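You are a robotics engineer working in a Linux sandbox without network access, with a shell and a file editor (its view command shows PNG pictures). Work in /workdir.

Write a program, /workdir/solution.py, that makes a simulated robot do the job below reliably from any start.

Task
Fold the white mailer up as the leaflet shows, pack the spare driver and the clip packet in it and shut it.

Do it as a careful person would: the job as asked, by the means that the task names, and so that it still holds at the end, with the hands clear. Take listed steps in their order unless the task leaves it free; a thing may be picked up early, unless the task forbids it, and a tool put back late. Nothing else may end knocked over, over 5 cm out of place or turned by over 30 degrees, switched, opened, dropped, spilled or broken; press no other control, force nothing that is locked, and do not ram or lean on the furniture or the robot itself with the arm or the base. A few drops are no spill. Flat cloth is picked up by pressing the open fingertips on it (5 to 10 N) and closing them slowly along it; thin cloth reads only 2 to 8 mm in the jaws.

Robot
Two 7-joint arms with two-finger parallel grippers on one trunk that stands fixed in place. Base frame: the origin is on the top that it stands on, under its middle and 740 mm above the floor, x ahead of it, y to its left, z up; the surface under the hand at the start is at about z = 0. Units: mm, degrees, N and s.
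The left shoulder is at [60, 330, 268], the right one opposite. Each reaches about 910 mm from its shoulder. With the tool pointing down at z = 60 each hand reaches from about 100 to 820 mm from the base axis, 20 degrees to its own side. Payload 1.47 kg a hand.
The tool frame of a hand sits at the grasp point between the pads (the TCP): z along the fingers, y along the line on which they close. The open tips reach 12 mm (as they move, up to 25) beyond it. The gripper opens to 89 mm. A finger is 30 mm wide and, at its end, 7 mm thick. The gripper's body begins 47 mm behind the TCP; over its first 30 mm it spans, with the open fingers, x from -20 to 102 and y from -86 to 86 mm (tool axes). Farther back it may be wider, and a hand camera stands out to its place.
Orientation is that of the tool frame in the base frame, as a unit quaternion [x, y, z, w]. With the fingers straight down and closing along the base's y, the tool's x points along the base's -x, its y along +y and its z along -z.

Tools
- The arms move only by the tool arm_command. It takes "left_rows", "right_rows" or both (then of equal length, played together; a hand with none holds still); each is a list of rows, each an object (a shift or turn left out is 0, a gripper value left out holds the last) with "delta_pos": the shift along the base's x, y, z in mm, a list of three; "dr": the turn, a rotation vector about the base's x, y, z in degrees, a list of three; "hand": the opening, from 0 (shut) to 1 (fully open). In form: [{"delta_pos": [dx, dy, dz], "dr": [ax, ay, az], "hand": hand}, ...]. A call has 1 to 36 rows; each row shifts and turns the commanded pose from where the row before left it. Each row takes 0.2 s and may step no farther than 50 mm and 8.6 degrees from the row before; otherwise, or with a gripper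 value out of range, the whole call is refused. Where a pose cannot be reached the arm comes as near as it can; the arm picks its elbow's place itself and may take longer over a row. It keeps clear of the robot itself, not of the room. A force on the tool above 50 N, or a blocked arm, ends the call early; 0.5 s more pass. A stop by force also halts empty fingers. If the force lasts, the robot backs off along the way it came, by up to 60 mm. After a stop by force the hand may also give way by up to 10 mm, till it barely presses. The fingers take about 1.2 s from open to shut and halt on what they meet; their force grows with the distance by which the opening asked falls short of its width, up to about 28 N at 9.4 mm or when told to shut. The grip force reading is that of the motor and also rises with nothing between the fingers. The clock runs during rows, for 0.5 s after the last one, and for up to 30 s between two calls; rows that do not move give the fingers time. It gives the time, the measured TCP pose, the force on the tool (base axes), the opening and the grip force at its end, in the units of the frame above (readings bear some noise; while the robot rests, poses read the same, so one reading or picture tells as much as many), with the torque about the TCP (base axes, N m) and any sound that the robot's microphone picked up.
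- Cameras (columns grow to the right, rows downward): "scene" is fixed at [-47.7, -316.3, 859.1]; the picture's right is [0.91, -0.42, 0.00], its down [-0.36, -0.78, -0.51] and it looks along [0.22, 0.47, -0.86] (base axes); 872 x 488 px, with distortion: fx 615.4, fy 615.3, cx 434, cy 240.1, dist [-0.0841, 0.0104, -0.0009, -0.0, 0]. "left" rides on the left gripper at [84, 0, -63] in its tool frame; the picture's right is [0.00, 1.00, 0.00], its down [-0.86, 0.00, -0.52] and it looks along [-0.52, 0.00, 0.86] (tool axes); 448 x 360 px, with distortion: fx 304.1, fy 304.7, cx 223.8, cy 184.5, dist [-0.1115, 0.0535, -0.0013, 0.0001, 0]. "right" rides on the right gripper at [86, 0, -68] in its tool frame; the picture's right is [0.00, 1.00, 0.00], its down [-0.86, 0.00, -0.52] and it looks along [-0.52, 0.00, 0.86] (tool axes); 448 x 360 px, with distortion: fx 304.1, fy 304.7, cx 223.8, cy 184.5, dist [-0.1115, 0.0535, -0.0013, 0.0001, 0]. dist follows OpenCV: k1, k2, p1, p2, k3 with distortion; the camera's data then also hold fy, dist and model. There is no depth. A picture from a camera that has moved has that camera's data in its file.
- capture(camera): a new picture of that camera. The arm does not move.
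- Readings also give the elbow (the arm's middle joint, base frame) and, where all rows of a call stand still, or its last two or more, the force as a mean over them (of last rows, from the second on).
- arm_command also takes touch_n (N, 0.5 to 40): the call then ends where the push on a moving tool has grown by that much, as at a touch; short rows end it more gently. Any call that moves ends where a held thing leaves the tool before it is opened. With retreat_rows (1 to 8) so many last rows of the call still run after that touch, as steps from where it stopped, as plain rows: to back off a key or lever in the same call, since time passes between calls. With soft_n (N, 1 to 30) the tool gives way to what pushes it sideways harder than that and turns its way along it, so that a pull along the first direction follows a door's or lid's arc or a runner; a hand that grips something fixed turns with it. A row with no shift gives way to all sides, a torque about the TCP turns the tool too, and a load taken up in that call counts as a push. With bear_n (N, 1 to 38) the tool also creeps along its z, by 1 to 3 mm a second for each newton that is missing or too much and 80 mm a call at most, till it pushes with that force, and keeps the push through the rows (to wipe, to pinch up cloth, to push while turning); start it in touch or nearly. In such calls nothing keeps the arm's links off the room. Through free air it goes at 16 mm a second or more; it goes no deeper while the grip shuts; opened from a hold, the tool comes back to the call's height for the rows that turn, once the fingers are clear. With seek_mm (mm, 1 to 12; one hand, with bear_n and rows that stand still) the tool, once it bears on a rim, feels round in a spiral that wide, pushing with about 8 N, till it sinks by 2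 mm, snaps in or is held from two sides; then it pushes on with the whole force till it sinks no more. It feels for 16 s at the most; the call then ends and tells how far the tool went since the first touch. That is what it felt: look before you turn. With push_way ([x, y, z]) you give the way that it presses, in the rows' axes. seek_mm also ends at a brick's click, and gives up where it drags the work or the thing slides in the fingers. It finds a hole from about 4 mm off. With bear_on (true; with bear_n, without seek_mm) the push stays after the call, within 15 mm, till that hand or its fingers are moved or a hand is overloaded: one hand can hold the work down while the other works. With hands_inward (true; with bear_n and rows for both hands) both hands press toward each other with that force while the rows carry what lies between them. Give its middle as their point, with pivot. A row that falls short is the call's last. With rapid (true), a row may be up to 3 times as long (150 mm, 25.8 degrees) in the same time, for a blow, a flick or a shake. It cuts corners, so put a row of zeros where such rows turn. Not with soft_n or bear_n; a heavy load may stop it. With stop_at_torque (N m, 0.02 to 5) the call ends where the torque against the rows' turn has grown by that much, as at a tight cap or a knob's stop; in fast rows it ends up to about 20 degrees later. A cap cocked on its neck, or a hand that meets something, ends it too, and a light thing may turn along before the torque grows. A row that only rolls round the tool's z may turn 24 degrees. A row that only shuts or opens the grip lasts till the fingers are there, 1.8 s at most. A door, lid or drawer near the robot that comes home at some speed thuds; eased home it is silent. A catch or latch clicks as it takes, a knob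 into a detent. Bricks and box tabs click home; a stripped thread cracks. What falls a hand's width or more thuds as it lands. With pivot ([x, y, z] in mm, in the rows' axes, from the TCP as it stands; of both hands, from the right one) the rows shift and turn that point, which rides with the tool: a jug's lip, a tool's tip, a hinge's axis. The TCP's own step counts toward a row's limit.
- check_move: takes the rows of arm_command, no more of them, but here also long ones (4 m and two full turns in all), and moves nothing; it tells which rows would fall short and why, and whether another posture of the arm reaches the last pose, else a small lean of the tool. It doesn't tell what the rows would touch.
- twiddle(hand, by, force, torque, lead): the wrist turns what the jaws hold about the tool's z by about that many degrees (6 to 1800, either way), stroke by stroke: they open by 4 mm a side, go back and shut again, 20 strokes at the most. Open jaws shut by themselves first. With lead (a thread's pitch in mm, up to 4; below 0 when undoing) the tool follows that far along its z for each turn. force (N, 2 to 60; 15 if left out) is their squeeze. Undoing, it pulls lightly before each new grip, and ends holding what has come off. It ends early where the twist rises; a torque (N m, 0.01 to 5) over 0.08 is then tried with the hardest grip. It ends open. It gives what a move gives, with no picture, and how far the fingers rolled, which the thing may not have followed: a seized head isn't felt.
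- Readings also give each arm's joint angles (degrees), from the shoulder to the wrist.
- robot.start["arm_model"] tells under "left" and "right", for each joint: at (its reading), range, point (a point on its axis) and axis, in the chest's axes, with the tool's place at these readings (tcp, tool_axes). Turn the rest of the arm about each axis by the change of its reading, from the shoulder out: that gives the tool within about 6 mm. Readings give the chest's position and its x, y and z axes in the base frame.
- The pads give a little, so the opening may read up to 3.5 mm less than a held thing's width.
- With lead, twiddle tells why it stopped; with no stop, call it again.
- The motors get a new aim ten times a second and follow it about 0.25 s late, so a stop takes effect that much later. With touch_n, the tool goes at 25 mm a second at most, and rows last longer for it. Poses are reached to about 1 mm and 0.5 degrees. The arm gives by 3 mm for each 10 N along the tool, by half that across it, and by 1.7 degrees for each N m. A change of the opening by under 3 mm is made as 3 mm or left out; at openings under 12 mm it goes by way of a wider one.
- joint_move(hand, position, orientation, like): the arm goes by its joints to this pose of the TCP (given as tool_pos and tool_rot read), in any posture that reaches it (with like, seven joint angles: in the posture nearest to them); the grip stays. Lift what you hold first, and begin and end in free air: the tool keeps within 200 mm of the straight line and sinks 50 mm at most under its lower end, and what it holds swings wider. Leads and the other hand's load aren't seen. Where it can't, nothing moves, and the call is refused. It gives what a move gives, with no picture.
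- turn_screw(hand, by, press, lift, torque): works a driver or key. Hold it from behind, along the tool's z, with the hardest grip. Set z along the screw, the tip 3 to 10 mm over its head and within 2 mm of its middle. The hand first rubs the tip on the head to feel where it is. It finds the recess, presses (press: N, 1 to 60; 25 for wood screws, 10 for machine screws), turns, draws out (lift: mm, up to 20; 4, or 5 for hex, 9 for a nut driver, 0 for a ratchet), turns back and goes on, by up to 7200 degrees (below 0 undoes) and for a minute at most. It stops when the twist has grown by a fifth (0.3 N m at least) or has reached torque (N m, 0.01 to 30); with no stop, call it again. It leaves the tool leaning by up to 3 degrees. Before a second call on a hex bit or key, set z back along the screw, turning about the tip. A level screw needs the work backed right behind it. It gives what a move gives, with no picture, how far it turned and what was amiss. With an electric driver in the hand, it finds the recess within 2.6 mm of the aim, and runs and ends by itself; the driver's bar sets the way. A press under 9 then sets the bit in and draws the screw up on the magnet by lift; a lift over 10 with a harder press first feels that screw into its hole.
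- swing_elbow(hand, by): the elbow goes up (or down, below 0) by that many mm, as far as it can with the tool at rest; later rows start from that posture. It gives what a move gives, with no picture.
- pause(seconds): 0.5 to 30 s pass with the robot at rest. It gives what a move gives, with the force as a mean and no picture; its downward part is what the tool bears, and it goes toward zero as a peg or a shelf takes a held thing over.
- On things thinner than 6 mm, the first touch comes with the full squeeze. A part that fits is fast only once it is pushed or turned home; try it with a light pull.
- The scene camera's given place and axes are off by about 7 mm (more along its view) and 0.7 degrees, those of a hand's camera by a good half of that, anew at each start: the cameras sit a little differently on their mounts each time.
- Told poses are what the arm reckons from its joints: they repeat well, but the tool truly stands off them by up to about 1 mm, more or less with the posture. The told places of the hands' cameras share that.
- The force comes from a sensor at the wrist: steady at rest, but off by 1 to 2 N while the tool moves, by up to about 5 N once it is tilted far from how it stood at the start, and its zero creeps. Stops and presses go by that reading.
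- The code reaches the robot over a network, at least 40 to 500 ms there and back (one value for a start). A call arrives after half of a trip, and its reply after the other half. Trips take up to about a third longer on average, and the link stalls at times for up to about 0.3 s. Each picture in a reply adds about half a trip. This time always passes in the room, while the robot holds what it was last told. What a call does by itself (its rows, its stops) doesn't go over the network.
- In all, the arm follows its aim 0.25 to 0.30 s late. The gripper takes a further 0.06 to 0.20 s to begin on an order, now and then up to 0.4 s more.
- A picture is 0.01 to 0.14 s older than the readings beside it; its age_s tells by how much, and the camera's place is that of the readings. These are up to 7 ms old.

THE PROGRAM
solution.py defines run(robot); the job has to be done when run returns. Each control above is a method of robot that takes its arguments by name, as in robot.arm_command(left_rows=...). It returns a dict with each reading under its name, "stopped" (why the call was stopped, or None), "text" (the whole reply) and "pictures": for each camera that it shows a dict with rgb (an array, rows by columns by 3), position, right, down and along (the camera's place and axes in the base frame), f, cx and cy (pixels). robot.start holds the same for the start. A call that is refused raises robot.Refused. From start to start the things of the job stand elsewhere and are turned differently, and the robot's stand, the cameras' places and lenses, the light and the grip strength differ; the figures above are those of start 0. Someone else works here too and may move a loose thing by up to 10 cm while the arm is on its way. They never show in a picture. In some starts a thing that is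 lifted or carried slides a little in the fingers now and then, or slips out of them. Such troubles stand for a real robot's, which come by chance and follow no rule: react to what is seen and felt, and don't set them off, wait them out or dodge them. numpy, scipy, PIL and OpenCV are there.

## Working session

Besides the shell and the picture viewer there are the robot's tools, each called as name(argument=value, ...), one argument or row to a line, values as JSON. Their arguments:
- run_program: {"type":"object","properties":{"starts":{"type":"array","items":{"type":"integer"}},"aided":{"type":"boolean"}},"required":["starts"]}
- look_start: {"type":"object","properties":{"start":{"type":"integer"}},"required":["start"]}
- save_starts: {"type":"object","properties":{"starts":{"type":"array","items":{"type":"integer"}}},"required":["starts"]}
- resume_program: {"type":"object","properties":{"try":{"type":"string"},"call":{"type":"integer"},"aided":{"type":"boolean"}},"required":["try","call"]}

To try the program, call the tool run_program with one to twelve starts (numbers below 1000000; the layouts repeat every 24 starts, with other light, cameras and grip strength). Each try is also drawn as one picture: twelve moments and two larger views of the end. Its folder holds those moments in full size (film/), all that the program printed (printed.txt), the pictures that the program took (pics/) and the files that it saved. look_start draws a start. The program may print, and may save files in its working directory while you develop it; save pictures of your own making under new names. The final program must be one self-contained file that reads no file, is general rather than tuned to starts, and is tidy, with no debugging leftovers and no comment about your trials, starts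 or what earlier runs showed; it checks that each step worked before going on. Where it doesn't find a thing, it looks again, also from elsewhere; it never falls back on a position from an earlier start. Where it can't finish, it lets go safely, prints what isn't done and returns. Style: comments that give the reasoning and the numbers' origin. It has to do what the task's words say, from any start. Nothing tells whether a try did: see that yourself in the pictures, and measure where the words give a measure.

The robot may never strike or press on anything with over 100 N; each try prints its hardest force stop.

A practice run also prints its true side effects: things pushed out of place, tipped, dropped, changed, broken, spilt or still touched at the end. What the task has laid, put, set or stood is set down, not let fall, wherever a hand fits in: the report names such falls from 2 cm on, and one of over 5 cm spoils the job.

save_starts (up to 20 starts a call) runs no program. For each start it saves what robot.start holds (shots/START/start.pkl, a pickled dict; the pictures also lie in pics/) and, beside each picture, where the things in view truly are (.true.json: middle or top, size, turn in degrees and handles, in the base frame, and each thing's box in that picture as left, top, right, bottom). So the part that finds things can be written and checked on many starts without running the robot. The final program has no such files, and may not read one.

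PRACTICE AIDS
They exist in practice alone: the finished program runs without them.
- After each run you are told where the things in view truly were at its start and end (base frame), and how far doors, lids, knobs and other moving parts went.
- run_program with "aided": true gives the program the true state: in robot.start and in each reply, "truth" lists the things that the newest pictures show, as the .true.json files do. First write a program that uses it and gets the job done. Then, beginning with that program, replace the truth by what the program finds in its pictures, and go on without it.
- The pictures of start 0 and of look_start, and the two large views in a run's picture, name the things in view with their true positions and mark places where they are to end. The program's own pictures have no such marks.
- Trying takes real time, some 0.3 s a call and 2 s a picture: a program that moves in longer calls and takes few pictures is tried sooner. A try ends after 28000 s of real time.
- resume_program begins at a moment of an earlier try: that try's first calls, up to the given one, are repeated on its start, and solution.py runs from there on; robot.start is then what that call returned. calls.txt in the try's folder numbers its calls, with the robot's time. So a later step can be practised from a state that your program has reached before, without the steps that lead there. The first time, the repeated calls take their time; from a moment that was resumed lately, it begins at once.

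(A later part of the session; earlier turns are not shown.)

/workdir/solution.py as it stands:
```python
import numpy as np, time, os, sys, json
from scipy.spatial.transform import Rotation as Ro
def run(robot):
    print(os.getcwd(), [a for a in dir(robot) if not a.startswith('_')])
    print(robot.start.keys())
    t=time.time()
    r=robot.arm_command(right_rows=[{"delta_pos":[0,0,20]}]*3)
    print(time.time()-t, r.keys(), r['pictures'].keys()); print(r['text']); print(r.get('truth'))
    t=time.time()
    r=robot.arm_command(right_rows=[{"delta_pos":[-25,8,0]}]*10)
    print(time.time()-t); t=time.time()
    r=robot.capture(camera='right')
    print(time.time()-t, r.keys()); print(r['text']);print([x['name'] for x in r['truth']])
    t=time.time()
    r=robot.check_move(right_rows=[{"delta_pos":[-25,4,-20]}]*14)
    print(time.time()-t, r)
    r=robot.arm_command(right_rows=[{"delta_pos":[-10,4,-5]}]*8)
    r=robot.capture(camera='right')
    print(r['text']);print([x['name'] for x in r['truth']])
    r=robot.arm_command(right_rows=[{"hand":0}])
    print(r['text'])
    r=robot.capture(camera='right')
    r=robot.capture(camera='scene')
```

View /workdir/runs/004_start0/film.png

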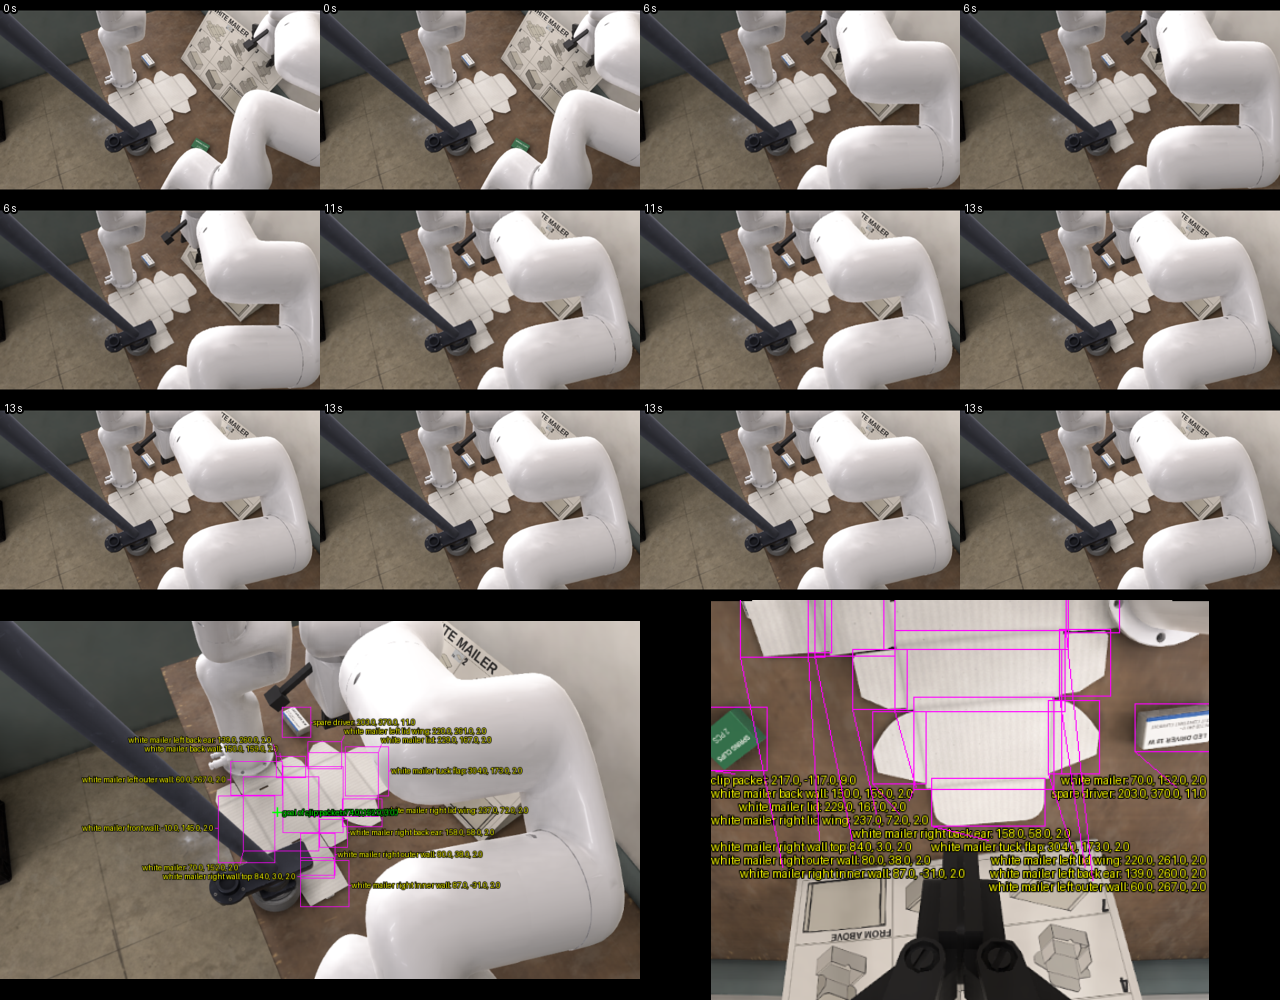

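```bash
cd /workdir; cat > lib.py <<'E'
import numpy as np, cv2, time, pickle
from scipy.spatial.transform import Rotation as Ro
A=np.array
def rot(axis,deg):
    axis=A(axis,float); return Ro.from_rotvec(axis/np.linalg.norm(axis)*np.radians(deg)).as_matrix()
def rz(d): return rot([0,0,1],d)
def down(cam):
    "fingers down, camera toward azimuth cam"
    return rz(cam)@np.diag([1.,-1,-1])
def tip(w): return np.sqrt(55**2-(w/2-9)**2)-29.9
class Bot:
    def __init__(s,robot):
        s.r=robot; s.last=robot.start; s.cmd={}; s.w={}; s.th={}; s.note(robot.start)
        for h in('left','right'):
            s.sync(h); s.w[h]=s.last[h+'_grip_width']
    def note(s,r):
        if 'left_tool_pos' in r: s.last=r
        s.fresh=set()
        for t in r.get('truth',[]):
            n=t['name'].replace('white mailer ',''); s.th[n]=t; s.fresh.add(n)
        return r
    def pose(s,h): return A(s.last[h+'_tool_pos'],float),Ro.from_quat(s.last[h+'_tool_rot']).as_matrix()
    def force(s,h): return A(s.last[h+'_contact_force'],float)
    def sync(s,h): s.cmd[h]=s.pose(h)
    def tippos(s,h):
        p,R=s.pose(h); return p+R[:,2]*tip(s.last[h+'_grip_width'])
    def cap(s,c):
        r=s.note(s.r.capture(camera=c)); return r['pictures'][c]
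    def grip(s,**kw):
        for h,w in kw.items(): s.w[h]=w
        return s.note(s.r.arm_command(**{h+'_rows':[{'hand':float(min(1,w/89))}] for h,w in kw.items()}))
    def move(s,v=200,w=40,left=None,right=None,**kw):
        "waypoints (tip point, R) for each hand"
        way={h:x for h,x in(('left',left),('right',right)) if x}
        n=max(len(x) for x in way.values()); rows={h:[] for h in way}; ends={h:[] for h in way}
        cur={h:(s.cmd[h][0]+s.cmd[h][1][:,2]*tip(s.w[h]),s.cmd[h][1]) for h in way}
        for i in range(n):
            k=1; seg={}
            for h,x in way.items():
                p,R=x[min(i,len(x)-1)]; p=A(p,float); p0,R0=cur[h]
                if R is None: R=R0
                rv=Ro.from_matrix(R@R0.T).as_rotvec(); seg[h]=(p0,R0,p-p0,rv); cur[h]=(p,R)
                k=max(k,int(np.ceil(max(np.linalg.norm(p-p0)/(v*.2),np.degrees(np.linalg.norm(rv))/(w*.2))-1e-6)))
            for h,(p0,R0,d,rv) in seg.items():
                t=tip(s.w[h]); q0=p0-R0[:,2]*t
                for j in range(1,k+1):
                    R=Ro.from_rotvec(rv*j/k).as_matrix()@R0; q=p0+d*j/k-R[:,2]*t
                    rows[h].append({'delta_pos':(q-q0).tolist(),'dr':np.degrees(rv/k).tolist()}); q0=q; ends[h].append((q,R))
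        N=len(next(iter(rows.values())))
        for a in range(0,N,36):
            r=s.note(s.r.arm_command(**{h+'_rows':rows[h][a:a+36] for h in way},**kw))
            for h in way: s.cmd[h]=ends[h][min(a+36,N)-1]
            extra=[l for l in r['text'].split('\n') if not l.startswith(('time','left_','right_','chest','left joints','right joints'))]
            if extra: print('   !',extra)
            if r['stopped']:
                for h in way: s.sync(h)
                return r
        for h in way:
            e=s.pose(h)[0]-s.cmd[h][0]
            if np.linalg.norm(e)>4: print('   ! off',h,e.round(1))
        return r
    def jmove(s,h,p,R,like=None):
        kw={'like':like} if like is not None else {}
        p=A(p,float)-R[:,2]*tip(s.w[h])
        r=s.note(s.r.joint_move(hand=h,position=p.tolist(),orientation=Ro.from_matrix(R).as_quat().tolist(),**kw)); s.sync(h); return r
    def frame(s):
        m=s.th['white mailer']; return A([*m['centre'][:2],0.]),rz(m['yaw'])
    def show(s,tag=''):
        ab=lambda n:''.join(x[0] for x in n.split())
        m=s.th['white mailer']
        print(f"{tag} t={s.last['time']} box{m['centre']} {m['yaw']} tilt{m['tilt']}",' '.join(f"{ab(n)}={t['now']:.0f}"+('' if n in s.fresh else '?') for n,t in sorted(s.th.items()) if 'now' in t and (abs(t['now'])>.5)),
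          '| L',s.tippos('left').round(1),s.force('left'),'R',s.tippos('right').round(1),s.force('right'))
E
cat > mk.sh <<'E'
#!/bin/bash
cat lib.py "$@" > solution.py
E
chmod +x mk.sh
cat > e1.py <<'E'
def run(robot):
    b=Bot(robot)
    c,M=b.frame()
    b.move(right=[([400,60,310],None)])
    p=c+M@[0,140,0]; R=down(185)
    b.move(right=[(p+[40,-30,200],R),(p+[0,0,12],R)]); b.show()
    b.move(right=[(p+[0,0,-5],R)],v=10,touch_n=5); b.show('touch')
    z=b.tippos('right')[2]-1.5
    b.move(right=[(p+[0,0,z],R)]); b.show('press')
    for q,a in [(p+[40,-10,z],185),(A([290,90,z]),180),(A([300,0,z]),180)]:
        b.move(right=[(q,down(a))],v=60); b.show('drag')
    b.move(right=[([300,0,50],None),([260,0,300],None)])
    b.cap('right'); b.cap('scene'); b.show(); print(b.fresh)
E
./mk.sh e1.py
```

```text
(no output)
```

run_program(
  starts=[0],
  aided=true,
)

```text
start 0: the program ran to its end; ended at 20 s after 10 calls; force stops 0; side effects: none; picture: runs/005_start0/film.png
truly, at the start (base frame, mm): white mailer middle [70.0, 152.0, 2.0], turned -85.0 degrees; spare driver middle [203.0, 370.0, 11.0], turned -82.0 degrees; white mailer inside top [74.0, 152.0, 3.0], turned -85.0 degrees; clip packet middle [217.0, -117.0, 9.0], turned -59.0 degrees; leaflet middle [486.0, 128.0, 133.0], turned -81.0 degrees; white mailer tuck flap middle [304.0, 173.0, 2.0], turned to -0.0 degrees (shut 90.0, open 0.0); white mailer right lid wing middle [237.0, 72.0, 2.0], turned to 0.0 degrees (shut 90.0, open 0.0); white mailer lid middle [229.0, 167.0, 2.0], turned to -0.0 degrees (shut 90.0, open 0.0); white mailer right back ear middle [158.0, 58.0, 2.0], turned to 0.0 degrees (shut 90.0, open 0.0)
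truly, at the end (base frame, mm): white mailer middle [126.0, 96.0, 2.0], turned -92.0 degrees; spare driver middle [203.0, 370.0, 11.0], turned -82.0 degrees; white mailer inside top [130.0, 96.0, 3.0], turned -92.0 degrees; clip packet middle [217.0, -117.0, 9.0], turned -59.0 degrees; white mailer right lid wing middle [281.0, -5.0, 2.0], turned to 0.1 degrees (shut 90.0, open 0.0); white mailer right back ear middle [201.0, -8.0, 2.0], turned to 0.1 degrees (shut 90.0, open 0.0); white mailer lid middle [285.0, 90.0, 2.0], turned to 0.0 degrees (shut 90.0, open 0.0); white mailer back wall middle [207.0, 93.0, 2.0], turned to -0.0 degrees (shut 90.0, open 0.0); white mailer tuck flap middle [360.0, 87.0, 2.0], turned to 0.1 degrees (shut 90.0, open 0.0); white mailer right outer wall middle [121.0, -19.0, 2.0], turned to -0.0 degrees (shut 90.0, open 0.0); leaflet middle [487.0, 128.0, 133.0], turned -81.0 degrees; white mailer right wall top middle [120.0, -53.0, 2.0], turned to 0.0 degrees (shut 90.0, open 0.0); white mailer right inner wall middle [118.0, -87.0, 2.0], turned to 0.0 degrees (shut 90.0, open 0.0); white mailer left lid wing middle [289.0, 185.0, 2.0], turned to 0.1 degrees (shut 90.0, open 0.0); white mailer left back ear middle [209.0, 194.0, 2.0], turned to 0.1 degrees (shut 90.0, open 0.0); white mailer right front ear middle [43.0, -2.0, 2.0], turned to 0.0 degrees (shut 90.0, open 0.0)
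truly, parts that move: white mailer tuck flap turns from 90 (shut) to 0 (open) degrees: -0 at the start, -0 to 0.1 on the way, 0.1 at the end; white mailer right lid wing turns from 90 (shut) to 0 (open) degrees: 0 at the start, 0 to 0.1 on the way, 0.1 at the end; white mailer lid turns from 90 (shut) to 0 (open) degrees: -0 at the start, -0 to -0 on the way, 0 at the end; white mailer right back ear turns from 90 (shut) to 0 (open) degrees: 0 at the start, 0 to 0.1 on the way, 0.1 at the end; white mailer back wall turns from 90 (shut) to 0 (open) degrees: -0 at the start, -0 to -0 on the way, -0 at the end; white mailer left lid wing turns from 90 (shut) to 0 (open) degrees: 0 at the start, 0 to 0.1 on the way, 0.1 at the end; white mailer left back ear turns from 90 (shut) to 0 (open) degrees: 0 at the start, 0 to 0.1 on the way, 0.1 at the end; white mailer right outer wall turns from 90 (shut) to 0 (open) degrees: -0 at the start, -0 to 0.1 on the way, -0 at the end
 t=4.9 box[70.0, 152.0, 2.0] -85.0 tilt0  | L [ 67.8 730.1 277.1] [0.2 0.  0.1] R [209.  165.   12.8] [0.  0.3 0.1]
   ! ["stopped in row 8 (right hand): the force on the tool changed by as much as was asked; the commanded pose now lies on the row's line, as far along as the tool got"]
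touch t=7.5 box[70.0, 152.0, 2.0] -85.0 tilt0  | L [ 67.9 730.2 277.1] [0.2 0.1 0.1] R [209.  165.4   3.2] [ 0.1 -0.4  0.8]
press t=8.7 box[70.0, 152.0, 2.0] -85.0 tilt0  | L [ 67.9 730.2 277.1] [0.1 0.1 0.1] R [209.5 164.6   3.2] [-0.7  1.   3.1]
drag t=10.5 box[93.0, 149.0, 2.0] -85.0 tilt0  | L [ 67.9 730.2 277.1] [0.  0.1 0. ] R [249.2 153.7   3. ] [-1.8  0.5  3.5]
drag t=12.9 box[119.0, 133.0, 2.0] -90.0 tilt0  | L [ 67.9 730.2 277.1] [0.2 0.1 0.1] R [290.4  89.7   3.2] [-0.7  1.3  3.3]
drag t=15.7 box[126.0, 97.0, 2.0] -92.0 tilt0  | L [ 67.9 730.2 277.1] [0.2 0.  0.1] R [299.7  -0.5   2.8] [-0.2  1.6  3.4]
 t=18.6 box[126.0, 96.0, 2.0] -92.0 tilt0  | L [ 67.9 730.1 277.1] [0.3 0.  0.2] R [259.9  -0.6 299.7] [-0.1  0.1 -0.3]
{'lid', 'tuck flap', 'right inner wall', 'left back ear', 'clip packet', 'leaflet', 'white mailer', 'inside', 'back wall', 'right wall top', 'right outer wall', 'left lid wing', 'right lid wing', 'right front ear', 'right back ear', 'spare driver'}
```

```bash
cd /workdir; cat > mont.py <<'E'
import sys,glob,cv2,numpy as np,os
# mont.py [run] [skip] [scale] : montage of the pictures the program took
run=sys.argv[1] if len(sys.argv)>1 and sys.argv[1]!='-' else sorted(glob.glob('runs/*'),key=os.path.getmtime)[-1]
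if not os.path.isdir(run): run=glob.glob(f'runs/{run}*')[0]
sel=sys.argv[2] if len(sys.argv)>2 else ':'
H=int(sys.argv[3]) if len(sys.argv)>3 else 400
fs=[f for f in sorted(glob.glob(run+'/pics/*.png')) if '/000_' not in f]
fs=eval('fs['+sel+']') if ':' in sel else [fs[int(i)] for i in sel.split(',')]
ims=[]
for f in fs:
    im=cv2.imread(f); im=cv2.resize(im,None,fx=H/im.shape[0],fy=H/im.shape[0],interpolation=cv2.INTER_CUBIC if H>im.shape[0] else cv2.INTER_AREA)
    cv2.putText(im,os.path.basename(f)[:-4],(5,18),0,.6,(0,255,255),2); ims.append(im)
W=1500; rows=[[]]
for im in ims:
    if rows[-1] and sum(i.shape[1] for i in rows[-1])+im.shape[1]>W: rows.append([])
    rows[-1].append(im)
rows=[np.hstack(r) for r in rows]; W=max(r.shape[1] for r in rows)
cv2.imwrite('pics/m.png',np.vstack([np.pad(r,((0,0),(0,W-r.shape[1]),(0,0))) for r in rows])); print(run,len(fs))
E
python3 mont.py - : 480
```

```text
runs/005_start0 2
```

View /workdir/pics/m.png

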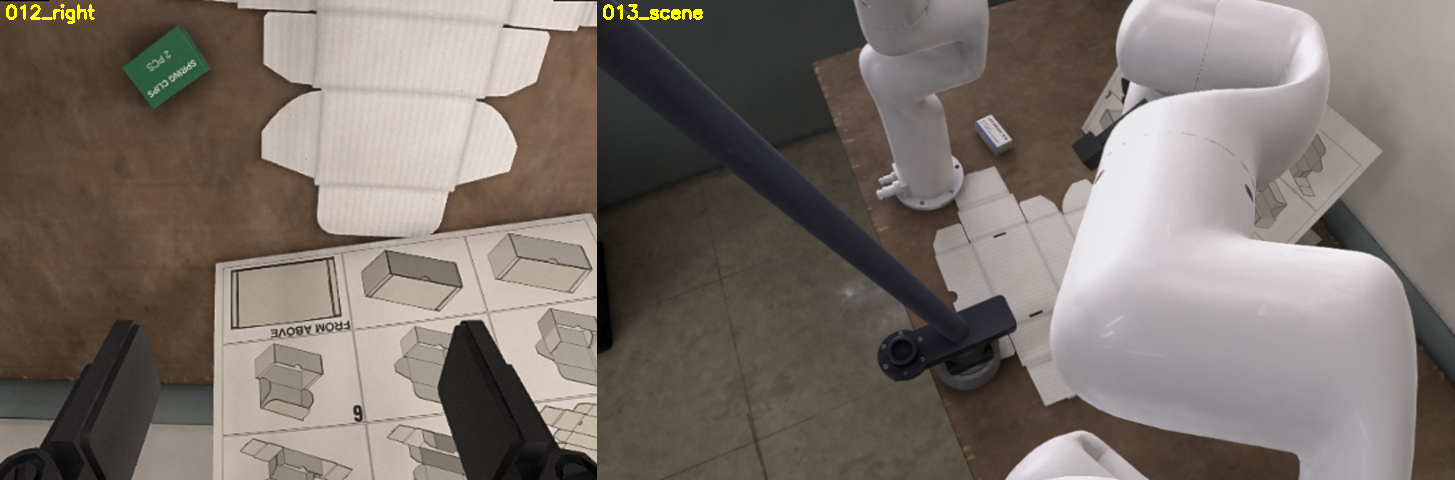

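```bash
cd /workdir; cat > e1.py <<'E'
def run(robot):
    b=Bot(robot)
    c,M=b.frame()
    p=c+M@[0,30,0]; R=down(178)
    b.move(right=[(p+[0,0,200],R),(p+[0,0,12],R)]); b.show()
    for z,d in [(-1,[0,-20,0]),(-4,[0,-40,0]),(-1,[-10,-40,0])]:
        b.move(right=[([*b.tippos('right')[:2],z],R)],v=30); b.show('press')
        b.move(right=[(p+d+[0,0,z],R)],v=30); b.show('drag')
    b.move(right=[(p+[0,-40,50],R),([260,0,300],R)])
    c,M=b.frame()
    R=down(90)@rot([0,1,0],31)
    def look(q,R,h=300):
        p=A([q[0],q[1],h])-R@[86,0,-68]+R[:,2]*12
        b.move(right=[(p,R)]); b.cap('right'); b.show('look')
    for q in [(0,80,0),(110,0,0),(0,170,0)]: look(c+M@q,R,300 if q[1]==80 else 230)
    b.move(right=[([300,-150,300],down(90))])
    b.move(left=[([350,550,340],down(140)),([330,200,330],down(90))])
    b.cap('scene'); print(b.last['text']); print(b.fresh)
E
./mk.sh e1.py
```

```text
(no output)
```

resume_program(
  try="005_start0",
  call=10,
  aided=true,
)

```text
start 0: the program ran to its end; ended at 54 s after 17 calls; force stops 0; side effects: none; picture: runs/006_start0/film.png
truly, at the start (base frame, mm): white mailer middle [70.0, 152.0, 2.0], turned -85.0 degrees; spare driver middle [203.0, 370.0, 11.0], turned -82.0 degrees; white mailer inside top [74.0, 152.0, 3.0], turned -85.0 degrees; clip packet middle [217.0, -117.0, 9.0], turned -59.0 degrees; leaflet middle [486.0, 128.0, 133.0], turned -81.0 degrees; white mailer tuck flap middle [304.0, 173.0, 2.0], turned to -0.0 degrees (shut 90.0, open 0.0); white mailer right lid wing middle [237.0, 72.0, 2.0], turned to 0.0 degrees (shut 90.0, open 0.0); white mailer lid middle [229.0, 167.0, 2.0], turned to -0.0 degrees (shut 90.0, open 0.0); white mailer right back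 ear middle [158.0, 58.0, 2.0], turned to 0.0 degrees (shut 90.0, open 0.0)
truly, at the end (base frame, mm): white mailer middle [119.0, 74.0, 2.0], turned -92.0 degrees; spare driver middle [203.0, 370.0, 11.0], turned -82.0 degrees; white mailer inside top [123.0, 74.0, 3.0], turned -92.0 degrees; clip packet middle [217.0, -117.0, 9.0], turned -59.0 degrees; leaflet middle [487.0, 128.0, 133.0], turned -81.0 degrees; white mailer right lid wing middle [275.0, -25.0, 2.0], turned to 0.2 degrees (shut 90.0, open 0.0); white mailer left lid wing middle [281.0, 164.0, 2.0], turned to 0.3 degrees (shut 90.0, open 0.0); white mailer right back ear middle [195.0, -29.0, 2.0], turned to 0.3 degrees (shut 90.0, open 0.0); white mailer left back ear middle [201.0, 173.0, 2.0], turned to 0.4 degrees (shut 90.0, open 0.0); white mailer tuck flap middle [353.0, 67.0, 2.0], turned to 0.1 degrees (shut 90.0, open 0.0); white mailer lid middle [278.0, 69.0, 2.0], turned to -0.0 degrees (shut 90.0, open 0.0); white mailer back wall middle [200.0, 72.0, 2.0], turned to 0.0 degrees (shut 90.0, open 0.0); white mailer right inner wall middle [113.0, -109.0, 2.0], turned to 0.0 degrees (shut 90.0, open 0.0); white mailer right wall top middle [114.0, -75.0, 2.0], turned to 0.0 degrees (shut 90.0, open 0.0); white mailer right outer wall middle [115.0, -40.0, 2.0], turned to 0.0 degrees (shut 90.0, open 0.0); white mailer left outer wall middle [123.0, 189.0, 2.0], turned to 0.1 degrees (shut 90.0, open 0.0)
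truly, parts that move: white mailer tuck flap turns from 90 (shut) to 0 (open) degrees: -0 at the start, -0 to 0.1 on the way, 0.1 at the end; white mailer right lid wing turns from 90 (shut) to 0 (open) degrees: 0 at the start, 0 to 0.2 on the way, 0.2 at the end; white mailer lid turns from 90 (shut) to 0 (open) degrees: -0 at the start, -0 to -0 on the way, -0 at the end; white mailer right back ear turns from 90 (shut) to 0 (open) degrees: 0 at the start, 0 to 0.3 on the way, 0.3 at the end; white mailer back wall turns from 90 (shut) to 0 (open) degrees: -0 at the start, -0 to -0 on the way, 0 at the end; white mailer left lid wing turns from 90 (shut) to 0 (open) degrees: 0 at the start, 0 to 0.3 on the way, 0.3 at the end; white mailer left back ear turns from 90 (shut) to 0 (open) degrees: 0 at the start, 0 to 0.4 on the way, 0.4 at the end; white mailer right outer wall turns from 90 (shut) to 0 (open) degrees: -0 at the start, -0 to 0.1 on the way, 0 at the end
3.2  8.1]
   ! off right [0.3 3.4 3.5]
drag t=26.7 box[126.0, 87.0, 2.0] -92.0 tilt0  | L [ 67.9 730.2 277.1] [0.2 0.  0. ] R [156.3  78.5   2.8] [-0.3  2.2  5.3]
   ! off right [-0.2  1.8  6.4]
press t=27.9 box[126.0, 87.0, 2.0] -92.0 tilt0  | L [ 67.9 730.1 277.1] [0.2 0.  0.1] R [156.1  80.2   2.7] [-1.2 -2.8 14.8]
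   ! off right [0.9 5.3 5.9]
drag t=29.8 box[127.0, 77.0, 2.0] -92.0 tilt0  | L [ 67.9 730.2 277.1] [0.1 0.1 0. ] R [157.   60.6   2.4] [-0.5  2.3 11.1]
press t=31.2 box[127.0, 77.0, 2.0] -92.0 tilt0  | L [ 67.9 730.2 277.1] [0.1 0.1 0.1] R [157.1  62.5   2.5] [-0.2 -0.3  7.2]
   ! off right [1.5 2.  3.3]
drag t=32.8 box[119.0, 75.0, 2.0] -92.0 tilt0  | L [ 67.9 730.2 277.1] [0. 0. 0.] R [147.5  57.1   2.8] [2.7 0.6 6.5]
   ! ['stopped in row 3 (right hand): the held thing left the tool; the commanded pose is now the measured one']
look t=37.8 box[119.0, 74.0, 2.0] -92.0 tilt0  | L [ 67.9 730.2 277.1] [ 0.2 -0.1  0. ] R [198.6  39.  187.6] [0.  0.2 0. ]
   ! ["right hand out of reach, approached as far as the arm can: row 4 (row 4: the arm would meet the robot's body; short by 38.0 mm and 0.0 degrees)"]
   ! off right [20.4 26.8 18.1]
look t=42.2 box[119.0, 74.0, 2.0] -92.0 tilt0  | L [ 68.  730.2 277.1] [0.  0.5 0.2] R [135.6 -41.6 135.3] [ 0.3 -0.2  0.2]
   ! off right [21.2 26.5 17.4]
look t=45.4 box[119.0, 74.0, 2.0] -92.0 tilt0  | L [ 67.8 730.2 277.1] [-0.1  0.2  0.3] R [310.1  62.1 134.5] [ 0.2 -0.1  0.4]
   ! off right [21.1 26.6 18. ]
time: 53.2
left_tool_pos: [329.6, 198.7, 341.7]
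left_tool_rot: [0.707, 0.707, 0.001, -0.003]
left_contact_force: [0.4, 0.0, 0.0]
left_torque: [-0.01, 0.06, -0.01]
left_grip_width: 88.8
left_grip_force: 0.0
left_joint angles: [-36.2, -50.2, 38.0, 127.0, 28.0, 95.8, 83.3]
left_elbow: [-81.0, 187.3, 487.0]
right_tool_pos: [321.0, -123.3, 329.7]
right_tool_rot: [0.708, 0.707, 0.0, 0.001]
right_contact_force: [0.0, 0.1, 0.1]
right_torque: [-0.01, 0.0, 0.01]
right_grip_width: 88.8
right_grip_force: 0.1
right_joint angles: [103.9, -45.9, -43.4, 124.9, -29.7, 91.7, -20.4]
right_elbow: [139.0, -500.1, 499.2]
left joints allow a turn about the tool's z of: [360.0, -140.0]
chest position: [0.0, 0.0, 268.0]
chest axes: [[1.0, 0.0, 0.0], [0.0, 1.0, 0.0], [0.0, 0.0, 1.0]]
{'left lid wing', 'right wall top', 'spare driver', 'right back ear', 'tuck flap', 'back wall', 'right outer wall', 'clip packet', 'inside', 'right lid wing', 'left back ear', 'lid', 'right inner wall', 'leaflet', 'left outer wall', 'white mailer'}
```

```bash
cd /workdir; head -8 runs/006_start0/printed.txt; python3 mont.py - : 400
```

```text
 t=23.2 box[126.0, 96.0, 2.0] -92.0 tilt0  | L [ 67.9 730.1 277.1] [0.1 0.  0. ] R [155.2  95.4  11.7] [0.  0.  0.2]
press t=24.9 box[126.0, 97.0, 2.0] -92.0 tilt0  | L [ 67.9 730.1 277.1] [0.1 0.1 0.1] R [155.8  96.2   2.9] [ 0.3 -3.2  8.1]
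   ! off right [0.3 3.4 3.5]
drag t=26.7 box[126.0, 87.0, 2.0] -92.0 tilt0  | L [ 67.9 730.2 277.1] [0.2 0.  0. ] R [156.3  78.5   2.8] [-0.3  2.2  5.3]
   ! off right [-0.2  1.8  6.4]
press t=27.9 box[126.0, 87.0, 2.0] -92.0 tilt0  | L [ 67.9 730.1 277.1] [0.2 0.  0.1] R [156.1  80.2   2.7] [-1.2 -2.8 14.8]
   ! off right [0.9 5.3 5.9]
drag t=29.8 box[127.0, 77.0, 2.0] -92.0 tilt0  | L [ 67.9 730.2 277.1] [0.1 0.1 0. ] R [157.   60.6   2.4] [-0.5  2.3 11.1]
runs/006_start0 5
```

View /workdir/pics/m.png

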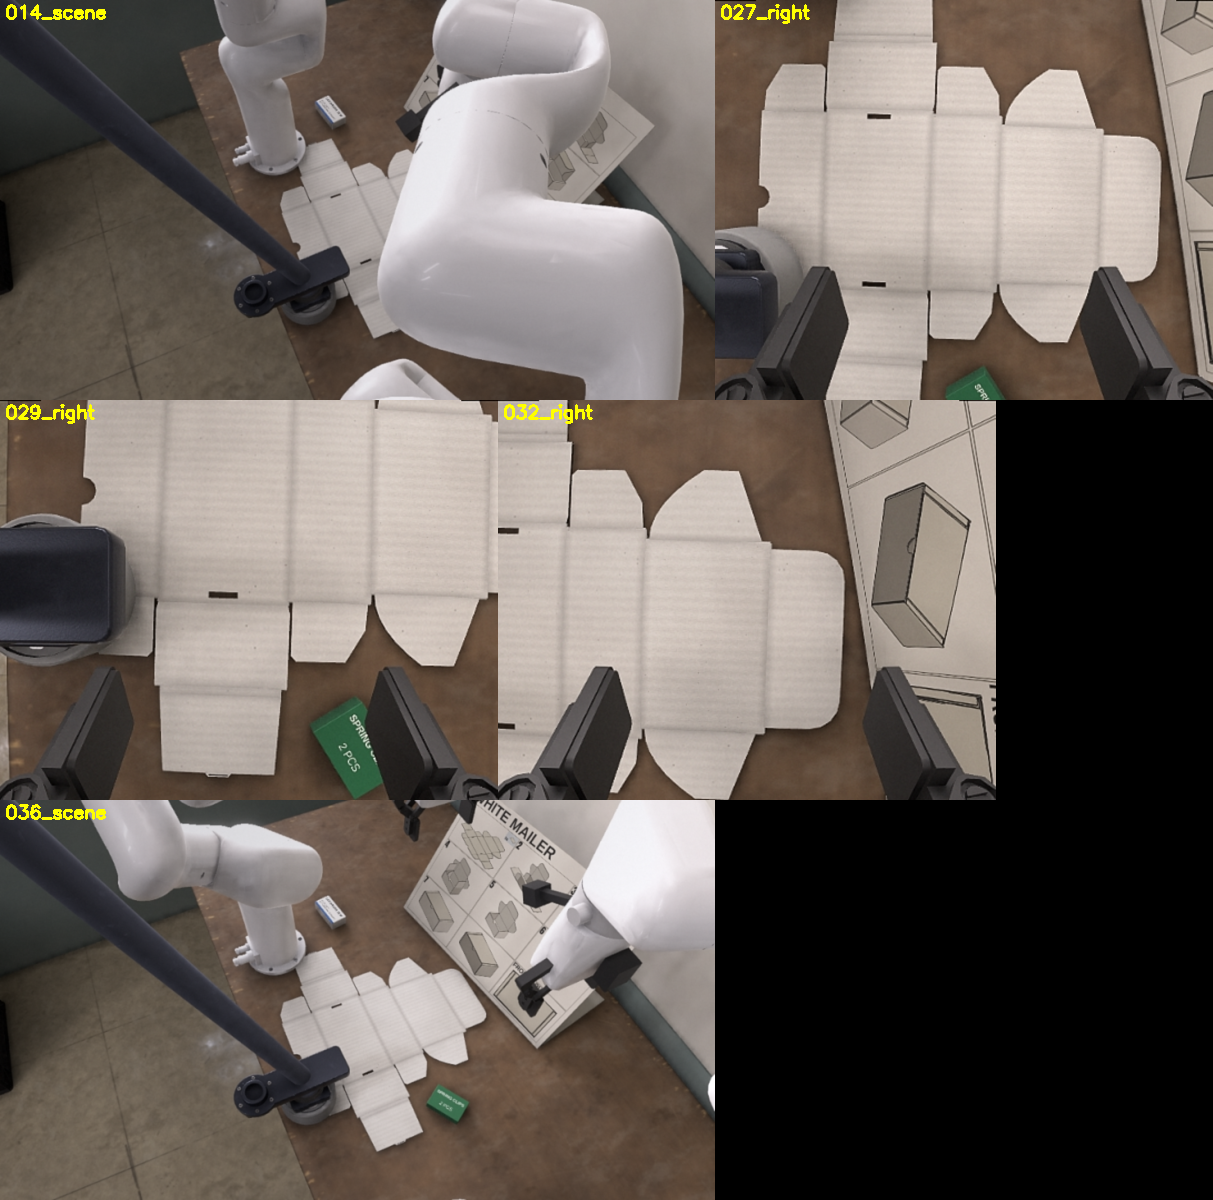

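```bash
cd /workdir; cat > cam.py <<'E'
import numpy as np,cv2,json
def load(f):
    c=json.load(open(f[:-4]+'.json')); c['rgb']=cv2.imread(f)[:,:,::-1].copy(); return c
def proj(c,P):
    P=np.asarray(P,float); d=P-np.array(c['position']); z=d@np.array(c['along'])
    x=d@np.array(c['right'])/z; y=d@np.array(c['down'])/z
    k1,k2,p1,p2,k3=c.get('dist',[0]*5); r=x*x+y*y; g=1+r*(k1+r*(k2+r*k3))
    return np.stack([c['cx']+c['f']*(x*g+2*p1*x*y+p2*(r+2*x*x)),c['cy']+c.get('fy',c['f'])*(y*g+p1*(r+2*y*y)+2*p2*x*y)],-1)
E
cat > rect.py <<'E'
from cam import *
a=np.radians(-91.7);M=np.array([[np.cos(a),-np.sin(a),0],[np.sin(a),np.cos(a),0],[0,0,1]]);c0=np.array([119.2,74.3,0])
S=3;out=[]
for f,(x0,x1) in [('027',(-160,20)),('029',(-20,230))]:
    c=load(f'runs/006_start0/pics/{f}_right.png')
    X,Y=np.meshgrid(np.arange(x0,x1,1/S),np.arange(280,-130,-1/S))
    uv=proj(c,np.stack([X,Y,0*X+3],-1)@M.T+c0).astype(np.float32)
    im=cv2.remap(c['rgb'][:,:,::-1],uv[...,0],uv[...,1],cv2.INTER_CUBIC)
    o=im.copy()
    for x in range(x0,x1,20): cv2.line(o,((x-x0)*S,0),((x-x0)*S,2000),(255,0,0)); cv2.putText(im,str(x),((x-x0)*S,12),0,.4,(0,255,255))
    for y in range(280,-130,-20): cv2.line(o,(0,(280-y)*S),(2000,(280-y)*S),(255,0,0)); cv2.putText(im,str(y),(0,(280-y)*S),0,.4,(0,0,255))
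    out.append(cv2.addWeighted(im,.75,o,.25,0))
cv2.imwrite('pics/r.png',np.hstack(out))
E
python3 rect.py
```

```text
(no output)
```

View /workdir/pics/r.png

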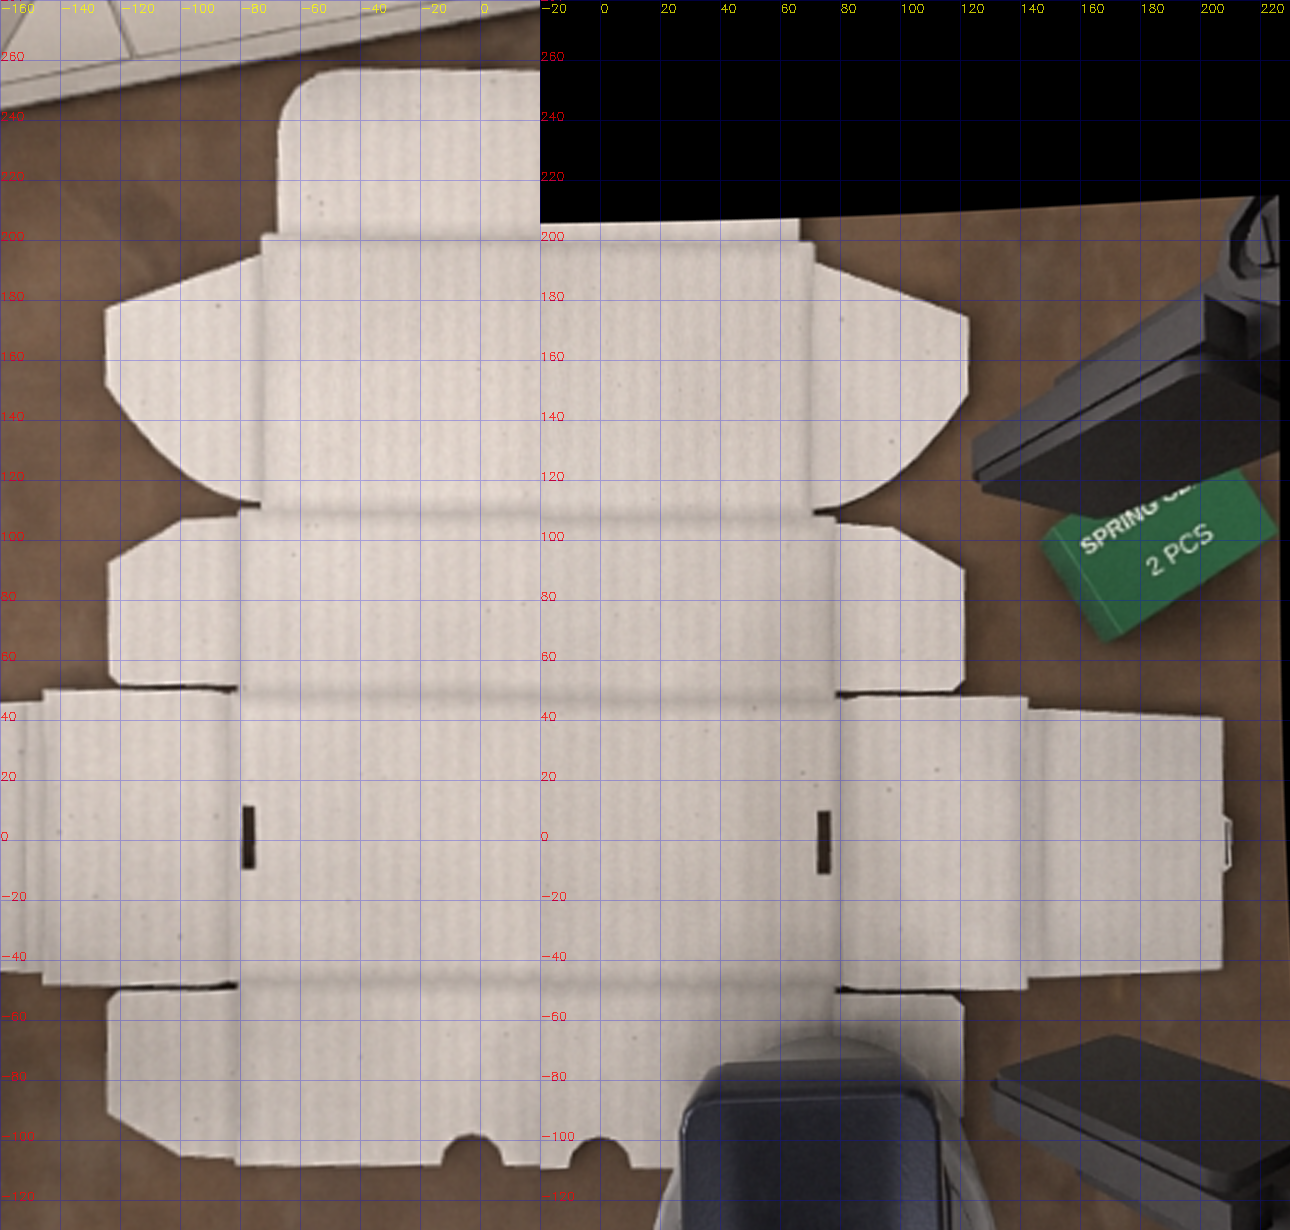

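```bash
cd /workdir; tail -3 runs/006_start0/calls.txt
python3 - <<'E'
s=open('lib.py').read()
s=s.replace("""            if r['stopped']:
                for h in way: s.sync(h)
                return r
""","""            if r['stopped'] or 'out of reach' in r['text']:
                for h in way: s.sync(h)
                if 'held thing left' in r['text'] and n==1: return s.move(v,w,left,right,**kw)
                return r
""")
s=s.replace("if np.linalg.norm(e)>4:","if np.linalg.norm(e)>7:")
open('lib.py','w').write(s)
E
cat > e1.py <<'E'
def run(robot):
    b=Bot(robot)
    c,M=b.frame(); P=lambda *q:c+M@A(q,float)
    b.grip(left=0,right=0)
    RL=rot([1,0,0],-20)@down(90)
    b.move(left=[(P(-50,160,100),RL),(P(-50,160,10),RL)],right=[([300,-150,200],down(0)),(P(150,167,60),down(-92))])
    b.move(left=[(P(-50,160,-1),RL)],right=[(P(150,167,0.5),None)],v=60); b.show('hold')
    b.move(right=[(P(138,167,0.5),None)],v=4,touch_n=2); b.show('touch')
    q=M.T@(b.tippos('right')-c); print(q)
    x0=q[0]-15; L=x0-72-.7
    def mean():
        r=b.note(robot.pause(seconds=1)); return M.T@b.force('right')
    for a in [0,3,6,10,20,30]:
        b.move(right=[(P(72+15+L*np.cos(np.radians(a)),167,.5+L*np.sin(np.radians(a))),None)],v=20); f=mean(); b.show(f'a={a} {f.round(2)}')
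    for x in [35,25,15,5,1.5,10,20,30,40,1.5]:
        b.move(right=[(P(72+15+x,167,15),None)],v=30); f=mean(); b.show(f'x={x} {f.round(2)}')
    b.cap('left')
    for x in [1.5,-20,-30,0,20,40]:
        b.move(right=[(P(72+15+x,167,30),None)],v=30); f=mean(); b.show(f'x={x} {f.round(2)}')
    b.note(robot.pause(seconds=10)); b.show('wait')
E
./mk.sh e1.py
```

```text
25 48.6 s arm_command
26 53.2 s arm_command
27 53.7 s capture
```

resume_program(
  try="006_start0",
  call=27,
  aided=true,
)

```text
start 0: the program ran to its end; ended at 158 s after 50 calls; force stops 0; side effects: spares box lid is still touched; picture: runs/007_start0/film.png
truly, at the start (base frame, mm): white mailer middle [70.0, 152.0, 2.0], turned -85.0 degrees; spare driver middle [203.0, 370.0, 11.0], turned -82.0 degrees; white mailer inside top [74.0, 152.0, 3.0], turned -85.0 degrees; clip packet middle [217.0, -117.0, 9.0], turned -59.0 degrees; leaflet middle [486.0, 128.0, 133.0], turned -81.0 degrees; white mailer tuck flap middle [304.0, 173.0, 2.0], turned to -0.0 degrees (shut 90.0, open 0.0); white mailer right lid wing middle [237.0, 72.0, 2.0], turned to 0.0 degrees (shut 90.0, open 0.0); white mailer lid middle [229.0, 167.0, 2.0], turned to -0.0 degrees (shut 90.0, open 0.0); white mailer right back ear middle [158.0, 58.0, 2.0], turned to 0.0 degrees (shut 90.0, open 0.0)
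truly, at the end (base frame, mm): white mailer middle [119.0, 74.0, 2.0], turned -92.0 degrees; spare driver middle [203.0, 370.0, 11.0], turned -82.0 degrees; white mailer inside top [123.0, 74.0, 3.0], turned -92.0 degrees; clip packet middle [217.0, -117.0, 9.0], turned -59.0 degrees; white mailer left lid wing middle [281.0, 164.0, 2.0], turned to 0.3 degrees (shut 90.0, open 0.0); white mailer right lid wing middle [275.0, -26.0, 2.0], turned to 0.1 degrees (shut 90.0, open 0.0); white mailer lid middle [279.0, 69.0, 2.0], turned to 0.0 degrees (shut 90.0, open 0.0); white mailer left back ear middle [201.0, 173.0, 2.0], turned to 0.3 degrees (shut 90.0, open 0.0); white mailer tuck flap middle [354.0, 67.0, 2.0], turned to 0.2 degrees (shut 90.0, open 0.0); white mailer back wall middle [200.0, 72.0, 2.0], turned to -0.0 degrees (shut 90.0, open 0.0); white mailer right back ear middle [195.0, -29.0, 2.0], turned to 0.2 degrees (shut 90.0, open 0.0); white mailer left outer wall middle [123.0, 189.0, 2.0], turned to 0.0 degrees (shut 90.0, open 0.0); white mailer right outer wall middle [116.0, -41.0, 2.0], turned to -0.0 degrees (shut 90.0, open 0.0); white mailer right wall top middle [114.0, -75.0, 2.0], turned to 0.0 degrees (shut 90.0, open 0.0); white mailer right inner wall middle [113.0, -109.0, 2.0], turned to 0.0 degrees (shut 90.0, open 0.0); white mailer left wall top middle [124.0, 224.0, 2.0], turned to 0.0 degrees (shut 90.0, open 0.0)
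truly, parts that move: white mailer tuck flap turns from 90 (shut) to 0 (open) degrees: -0 at the start, -0 to 0.2 on the way, 0.2 at the end; white mailer right lid wing turns from 90 (shut) to 0 (open) degrees: 0 at the start, 0 to 0.2 on the way, 0.1 at the end; white mailer lid turns from 90 (shut) to 0 (open) degrees: -0 at the start, -0 to 0.1 on the way, 0 at the end; white mailer right back ear turns from 90 (shut) to 0 (open) degrees: 0 at the start, 0 to 0.3 on the way, 0.2 at the end; white mailer back wall turns from 90 (shut) to 0 (open) degrees: -0 at the start, -0 to -0 on the way, -0 at the end; white mailer right outer wall turns from 90 (shut) to 0 (open) degrees: -0 at the start, -0 to 0.1 on the way, -0 at the end; white mailer right wall top turns from 90 (shut) to 0 (open) degrees: 0 at the start, 0 to 0 on the way, 0 at the end; white mailer right inner wall turns from 90 (shut) to 0 (open) degrees: 0 at the start, 0 to 0 on the way, 0 at the end
4.0, 2.0] -92.0 tilt0  | L [281.5 119.3   7.6] [0.3 2.  3.2] R [280.8 -68.1  28.6] [ 0.1 -0.2  0. ]
x=35 [0.09 0.2  0.1 ] t=91.9 box[119.0, 74.0, 2.0] -92.0 tilt0  | L [281.5 119.2   7.6] [0.5 1.9 3.1] R [281.8 -53.7  15.3] [ 0.2 -0.1  0.1]
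x=25 [ 0.2  -0.09 -0.1 ] t=95.3 box[119.0, 74.0, 2.0] -92.0 tilt0  | L [281.5 119.2   7.6] [0.4 1.9 3.1] R [282.4 -44.2  15.2] [-0.1 -0.2 -0.1]
x=15 [ 0.2   0.01 -0.1 ] t=98.8 box[119.0, 74.0, 2.0] -92.0 tilt0  | L [281.5 119.2   7.6] [0.5 1.8 3.2] R [282.2 -34.1  15.1] [ 0.  -0.2 -0.1]
x=5 [0.09 0.2  0.  ] t=102.1 box[119.0, 74.0, 2.0] -92.0 tilt0  | L [281.5 119.2   7.6] [0.5 1.9 3.1] R [282.9 -24.7  14.8] [ 0.2 -0.1  0. ]
x=1.5 [ 0.2   0.11 -0.2 ] t=105.3 box[119.0, 74.0, 2.0] -92.0 tilt0  | L [281.5 119.2   7.6] [0.5 1.9 3.2] R [282.6 -20.8  14.7] [ 0.1 -0.2 -0.2]
x=10 [-0.1  0.1 -0.1] t=108.7 box[119.0, 74.0, 2.0] -92.0 tilt0  | L [281.5 119.2   7.6] [0.4 1.7 3. ] R [282.2 -29.   14.9] [ 0.1  0.1 -0.1]
x=20 [-0.1 -0.  -0.1] t=112.1 box[119.0, 74.0, 2.0] -92.0 tilt0  | L [281.5 119.2   7.6] [0.5 1.7 3.1] R [282.5 -38.9  14.9] [ 0.   0.1 -0.1]
x=30 [-0.2  -0.01  0.1 ] t=115.7 box[119.0, 74.0, 2.0] -92.0 tilt0  | L [281.5 119.1   7.6] [0.5 1.7 2.9] R [281.4 -49.1  14.9] [0.  0.2 0.1]
x=40 [ 0.   0.  -0.1] t=119.2 box[119.0, 74.0, 2.0] -92.0 tilt0  | L [281.5 119.1   7.6] [0.6 1.8 3. ] R [281.5 -59.3  15.4] [ 0.   0.  -0.1]
x=1.5 [0.1 0.1 0. ] t=123.8 box[119.0, 74.0, 2.0] -92.0 tilt0  | L [281.5 119.1   7.6] [0.6 1.7 2.8] R [282.7 -20.5  15.1] [ 0.1 -0.1  0. ]
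x=1.5 [-0.   0.1 -0.1] t=128.1 box[119.0, 74.0, 2.0] -92.0 tilt0  | L [281.5 119.1   7.6] [0.6 1.6 2.8] R [282.8 -19.9  30.1] [ 0.1  0.  -0.1]
x=-20 [-0.   0.1  0. ] t=132.0 box[119.0, 74.0, 2.0] -92.0 tilt0  | L [281.5 119.1   7.6] [0.6 1.6 2.9] R [283.6   0.8  29.9] [0.1 0.  0. ]
x=-30 [-0.   0.1 -0.1] t=135.4 box[119.0, 74.0, 2.0] -92.0 tilt0  | L [281.5 119.1   7.6] [0.6 1.6 2.8] R [283.8  10.7  30. ] [ 0.1  0.  -0.1]
x=0 [-0.3  -0.01 -0.1 ] t=139.5 box[119.0, 74.0, 2.0] -92.0 tilt0  | L [281.5 119.1   7.6] [0.6 1.5 2.9] R [282.8 -19.2  30.4] [ 0.   0.3 -0.1]
x=20 [-0.   0.1  0.1] t=143.3 box[119.0, 74.0, 2.0] -92.0 tilt0  | L [281.5 119.    7.6] [0.7 1.6 2.7] R [282.5 -38.8  30.4] [0.1 0.  0.1]
x=40 [-0.1  0.1 -0.1] t=147.1 box[119.0, 74.0, 2.0] -92.0 tilt0  | L [281.5 119.    7.6] [0.8 1.5 2.8] R [281.4 -58.9  30.4] [ 0.1  0.1 -0.1]
wait t=158.0 box[119.0, 74.0, 2.0] -92.0 tilt0  | L [281.5 119.    7.6] [0.8 1.5 2.8] R [281.4 -59.   30.4] [ 0.2  0.  -0.1]
```

```bash
cd /workdir; head -12 runs/007_start0/printed.txt; python3 mont.py - -1: 600
```

```text
   ! off left [0.6 0.3 8.1]
hold t=64.8 box[119.0, 75.0, 2.0] -92.0 tilt0  | L [281.3 118.7   7.1] [-7.8  2.9 31.6] R [281.  -81.7   0.4] [ 0.2 -0.2  0.1]
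   ! ["stopped in row 10 (right hand): the force on the tool changed by as much as was asked; the commanded pose now lies on the row's line, as far along as the tool got"]
touch t=67.7 box[119.0, 74.0, 2.0] -92.0 tilt0  | L [281.4 119.4   7.6] [0.1 2.  3.1] R [ 2.809e+02 -7.600e+01  2.000e-01] [ 0.2 -0.1  0. ]
[144.22734236 167.03404506   0.24145757]
a=0 [-0.   0.1 -0.1] t=70.9 box[119.0, 74.0, 2.0] -92.0 tilt0  | L [281.4 119.4   7.6] [0.2 2.2 3.2] R [ 2.809e+02 -7.600e+01  2.000e-01] [ 0.1  0.  -0.1]
a=3 [ 0.1 -0.1  0. ] t=74.2 box[119.0, 74.0, 2.0] -92.0 tilt0  | L [281.4 119.3   7.6] [0.3 2.1 3.3] R [280.9 -75.5   3.4] [-0.1 -0.1  0. ]
a=6 [-0.   0.1 -0.1] t=77.4 box[119.0, 74.0, 2.0] -92.0 tilt0  | L [281.4 119.3   7.6] [0.3 2.1 3.3] R [280.9 -75.7   6.4] [ 0.1  0.  -0.1]
a=10 [-0.   0.1 -0.1] t=80.7 box[119.0, 74.0, 2.0] -92.0 tilt0  | L [281.4 119.3   7.6] [0.4 2.1 3.2] R [281.4 -75.    9.6] [ 0.1  0.  -0.1]
a=20 [ 0.2   0.11 -0.1 ] t=84.4 box[119.0, 74.0, 2.0] -92.0 tilt0  | L [281.4 119.3   7.6] [0.3 2.1 3.1] R [281.  -72.5  19.8] [ 0.1 -0.2 -0.1]
a=30 [0.2  0.11 0.  ] t=88.1 box[119.0, 74.0, 2.0] -92.0 tilt0  | L [281.5 119.3   7.6] [0.3 2.  3.2] R [280.8 -68.1  28.6] [ 0.1 -0.2  0. ]
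x=35 [0.09 0.2  0.1 ] t=91.9 box[119.0, 74.0, 2.0] -92.0 tilt0  | L [281.5 119.2   7.6] [0.5 1.9 3.1] R [281.8 -53.7  15.3] [ 0.2 -0.1  0.1]
runs/007_start0 1
```

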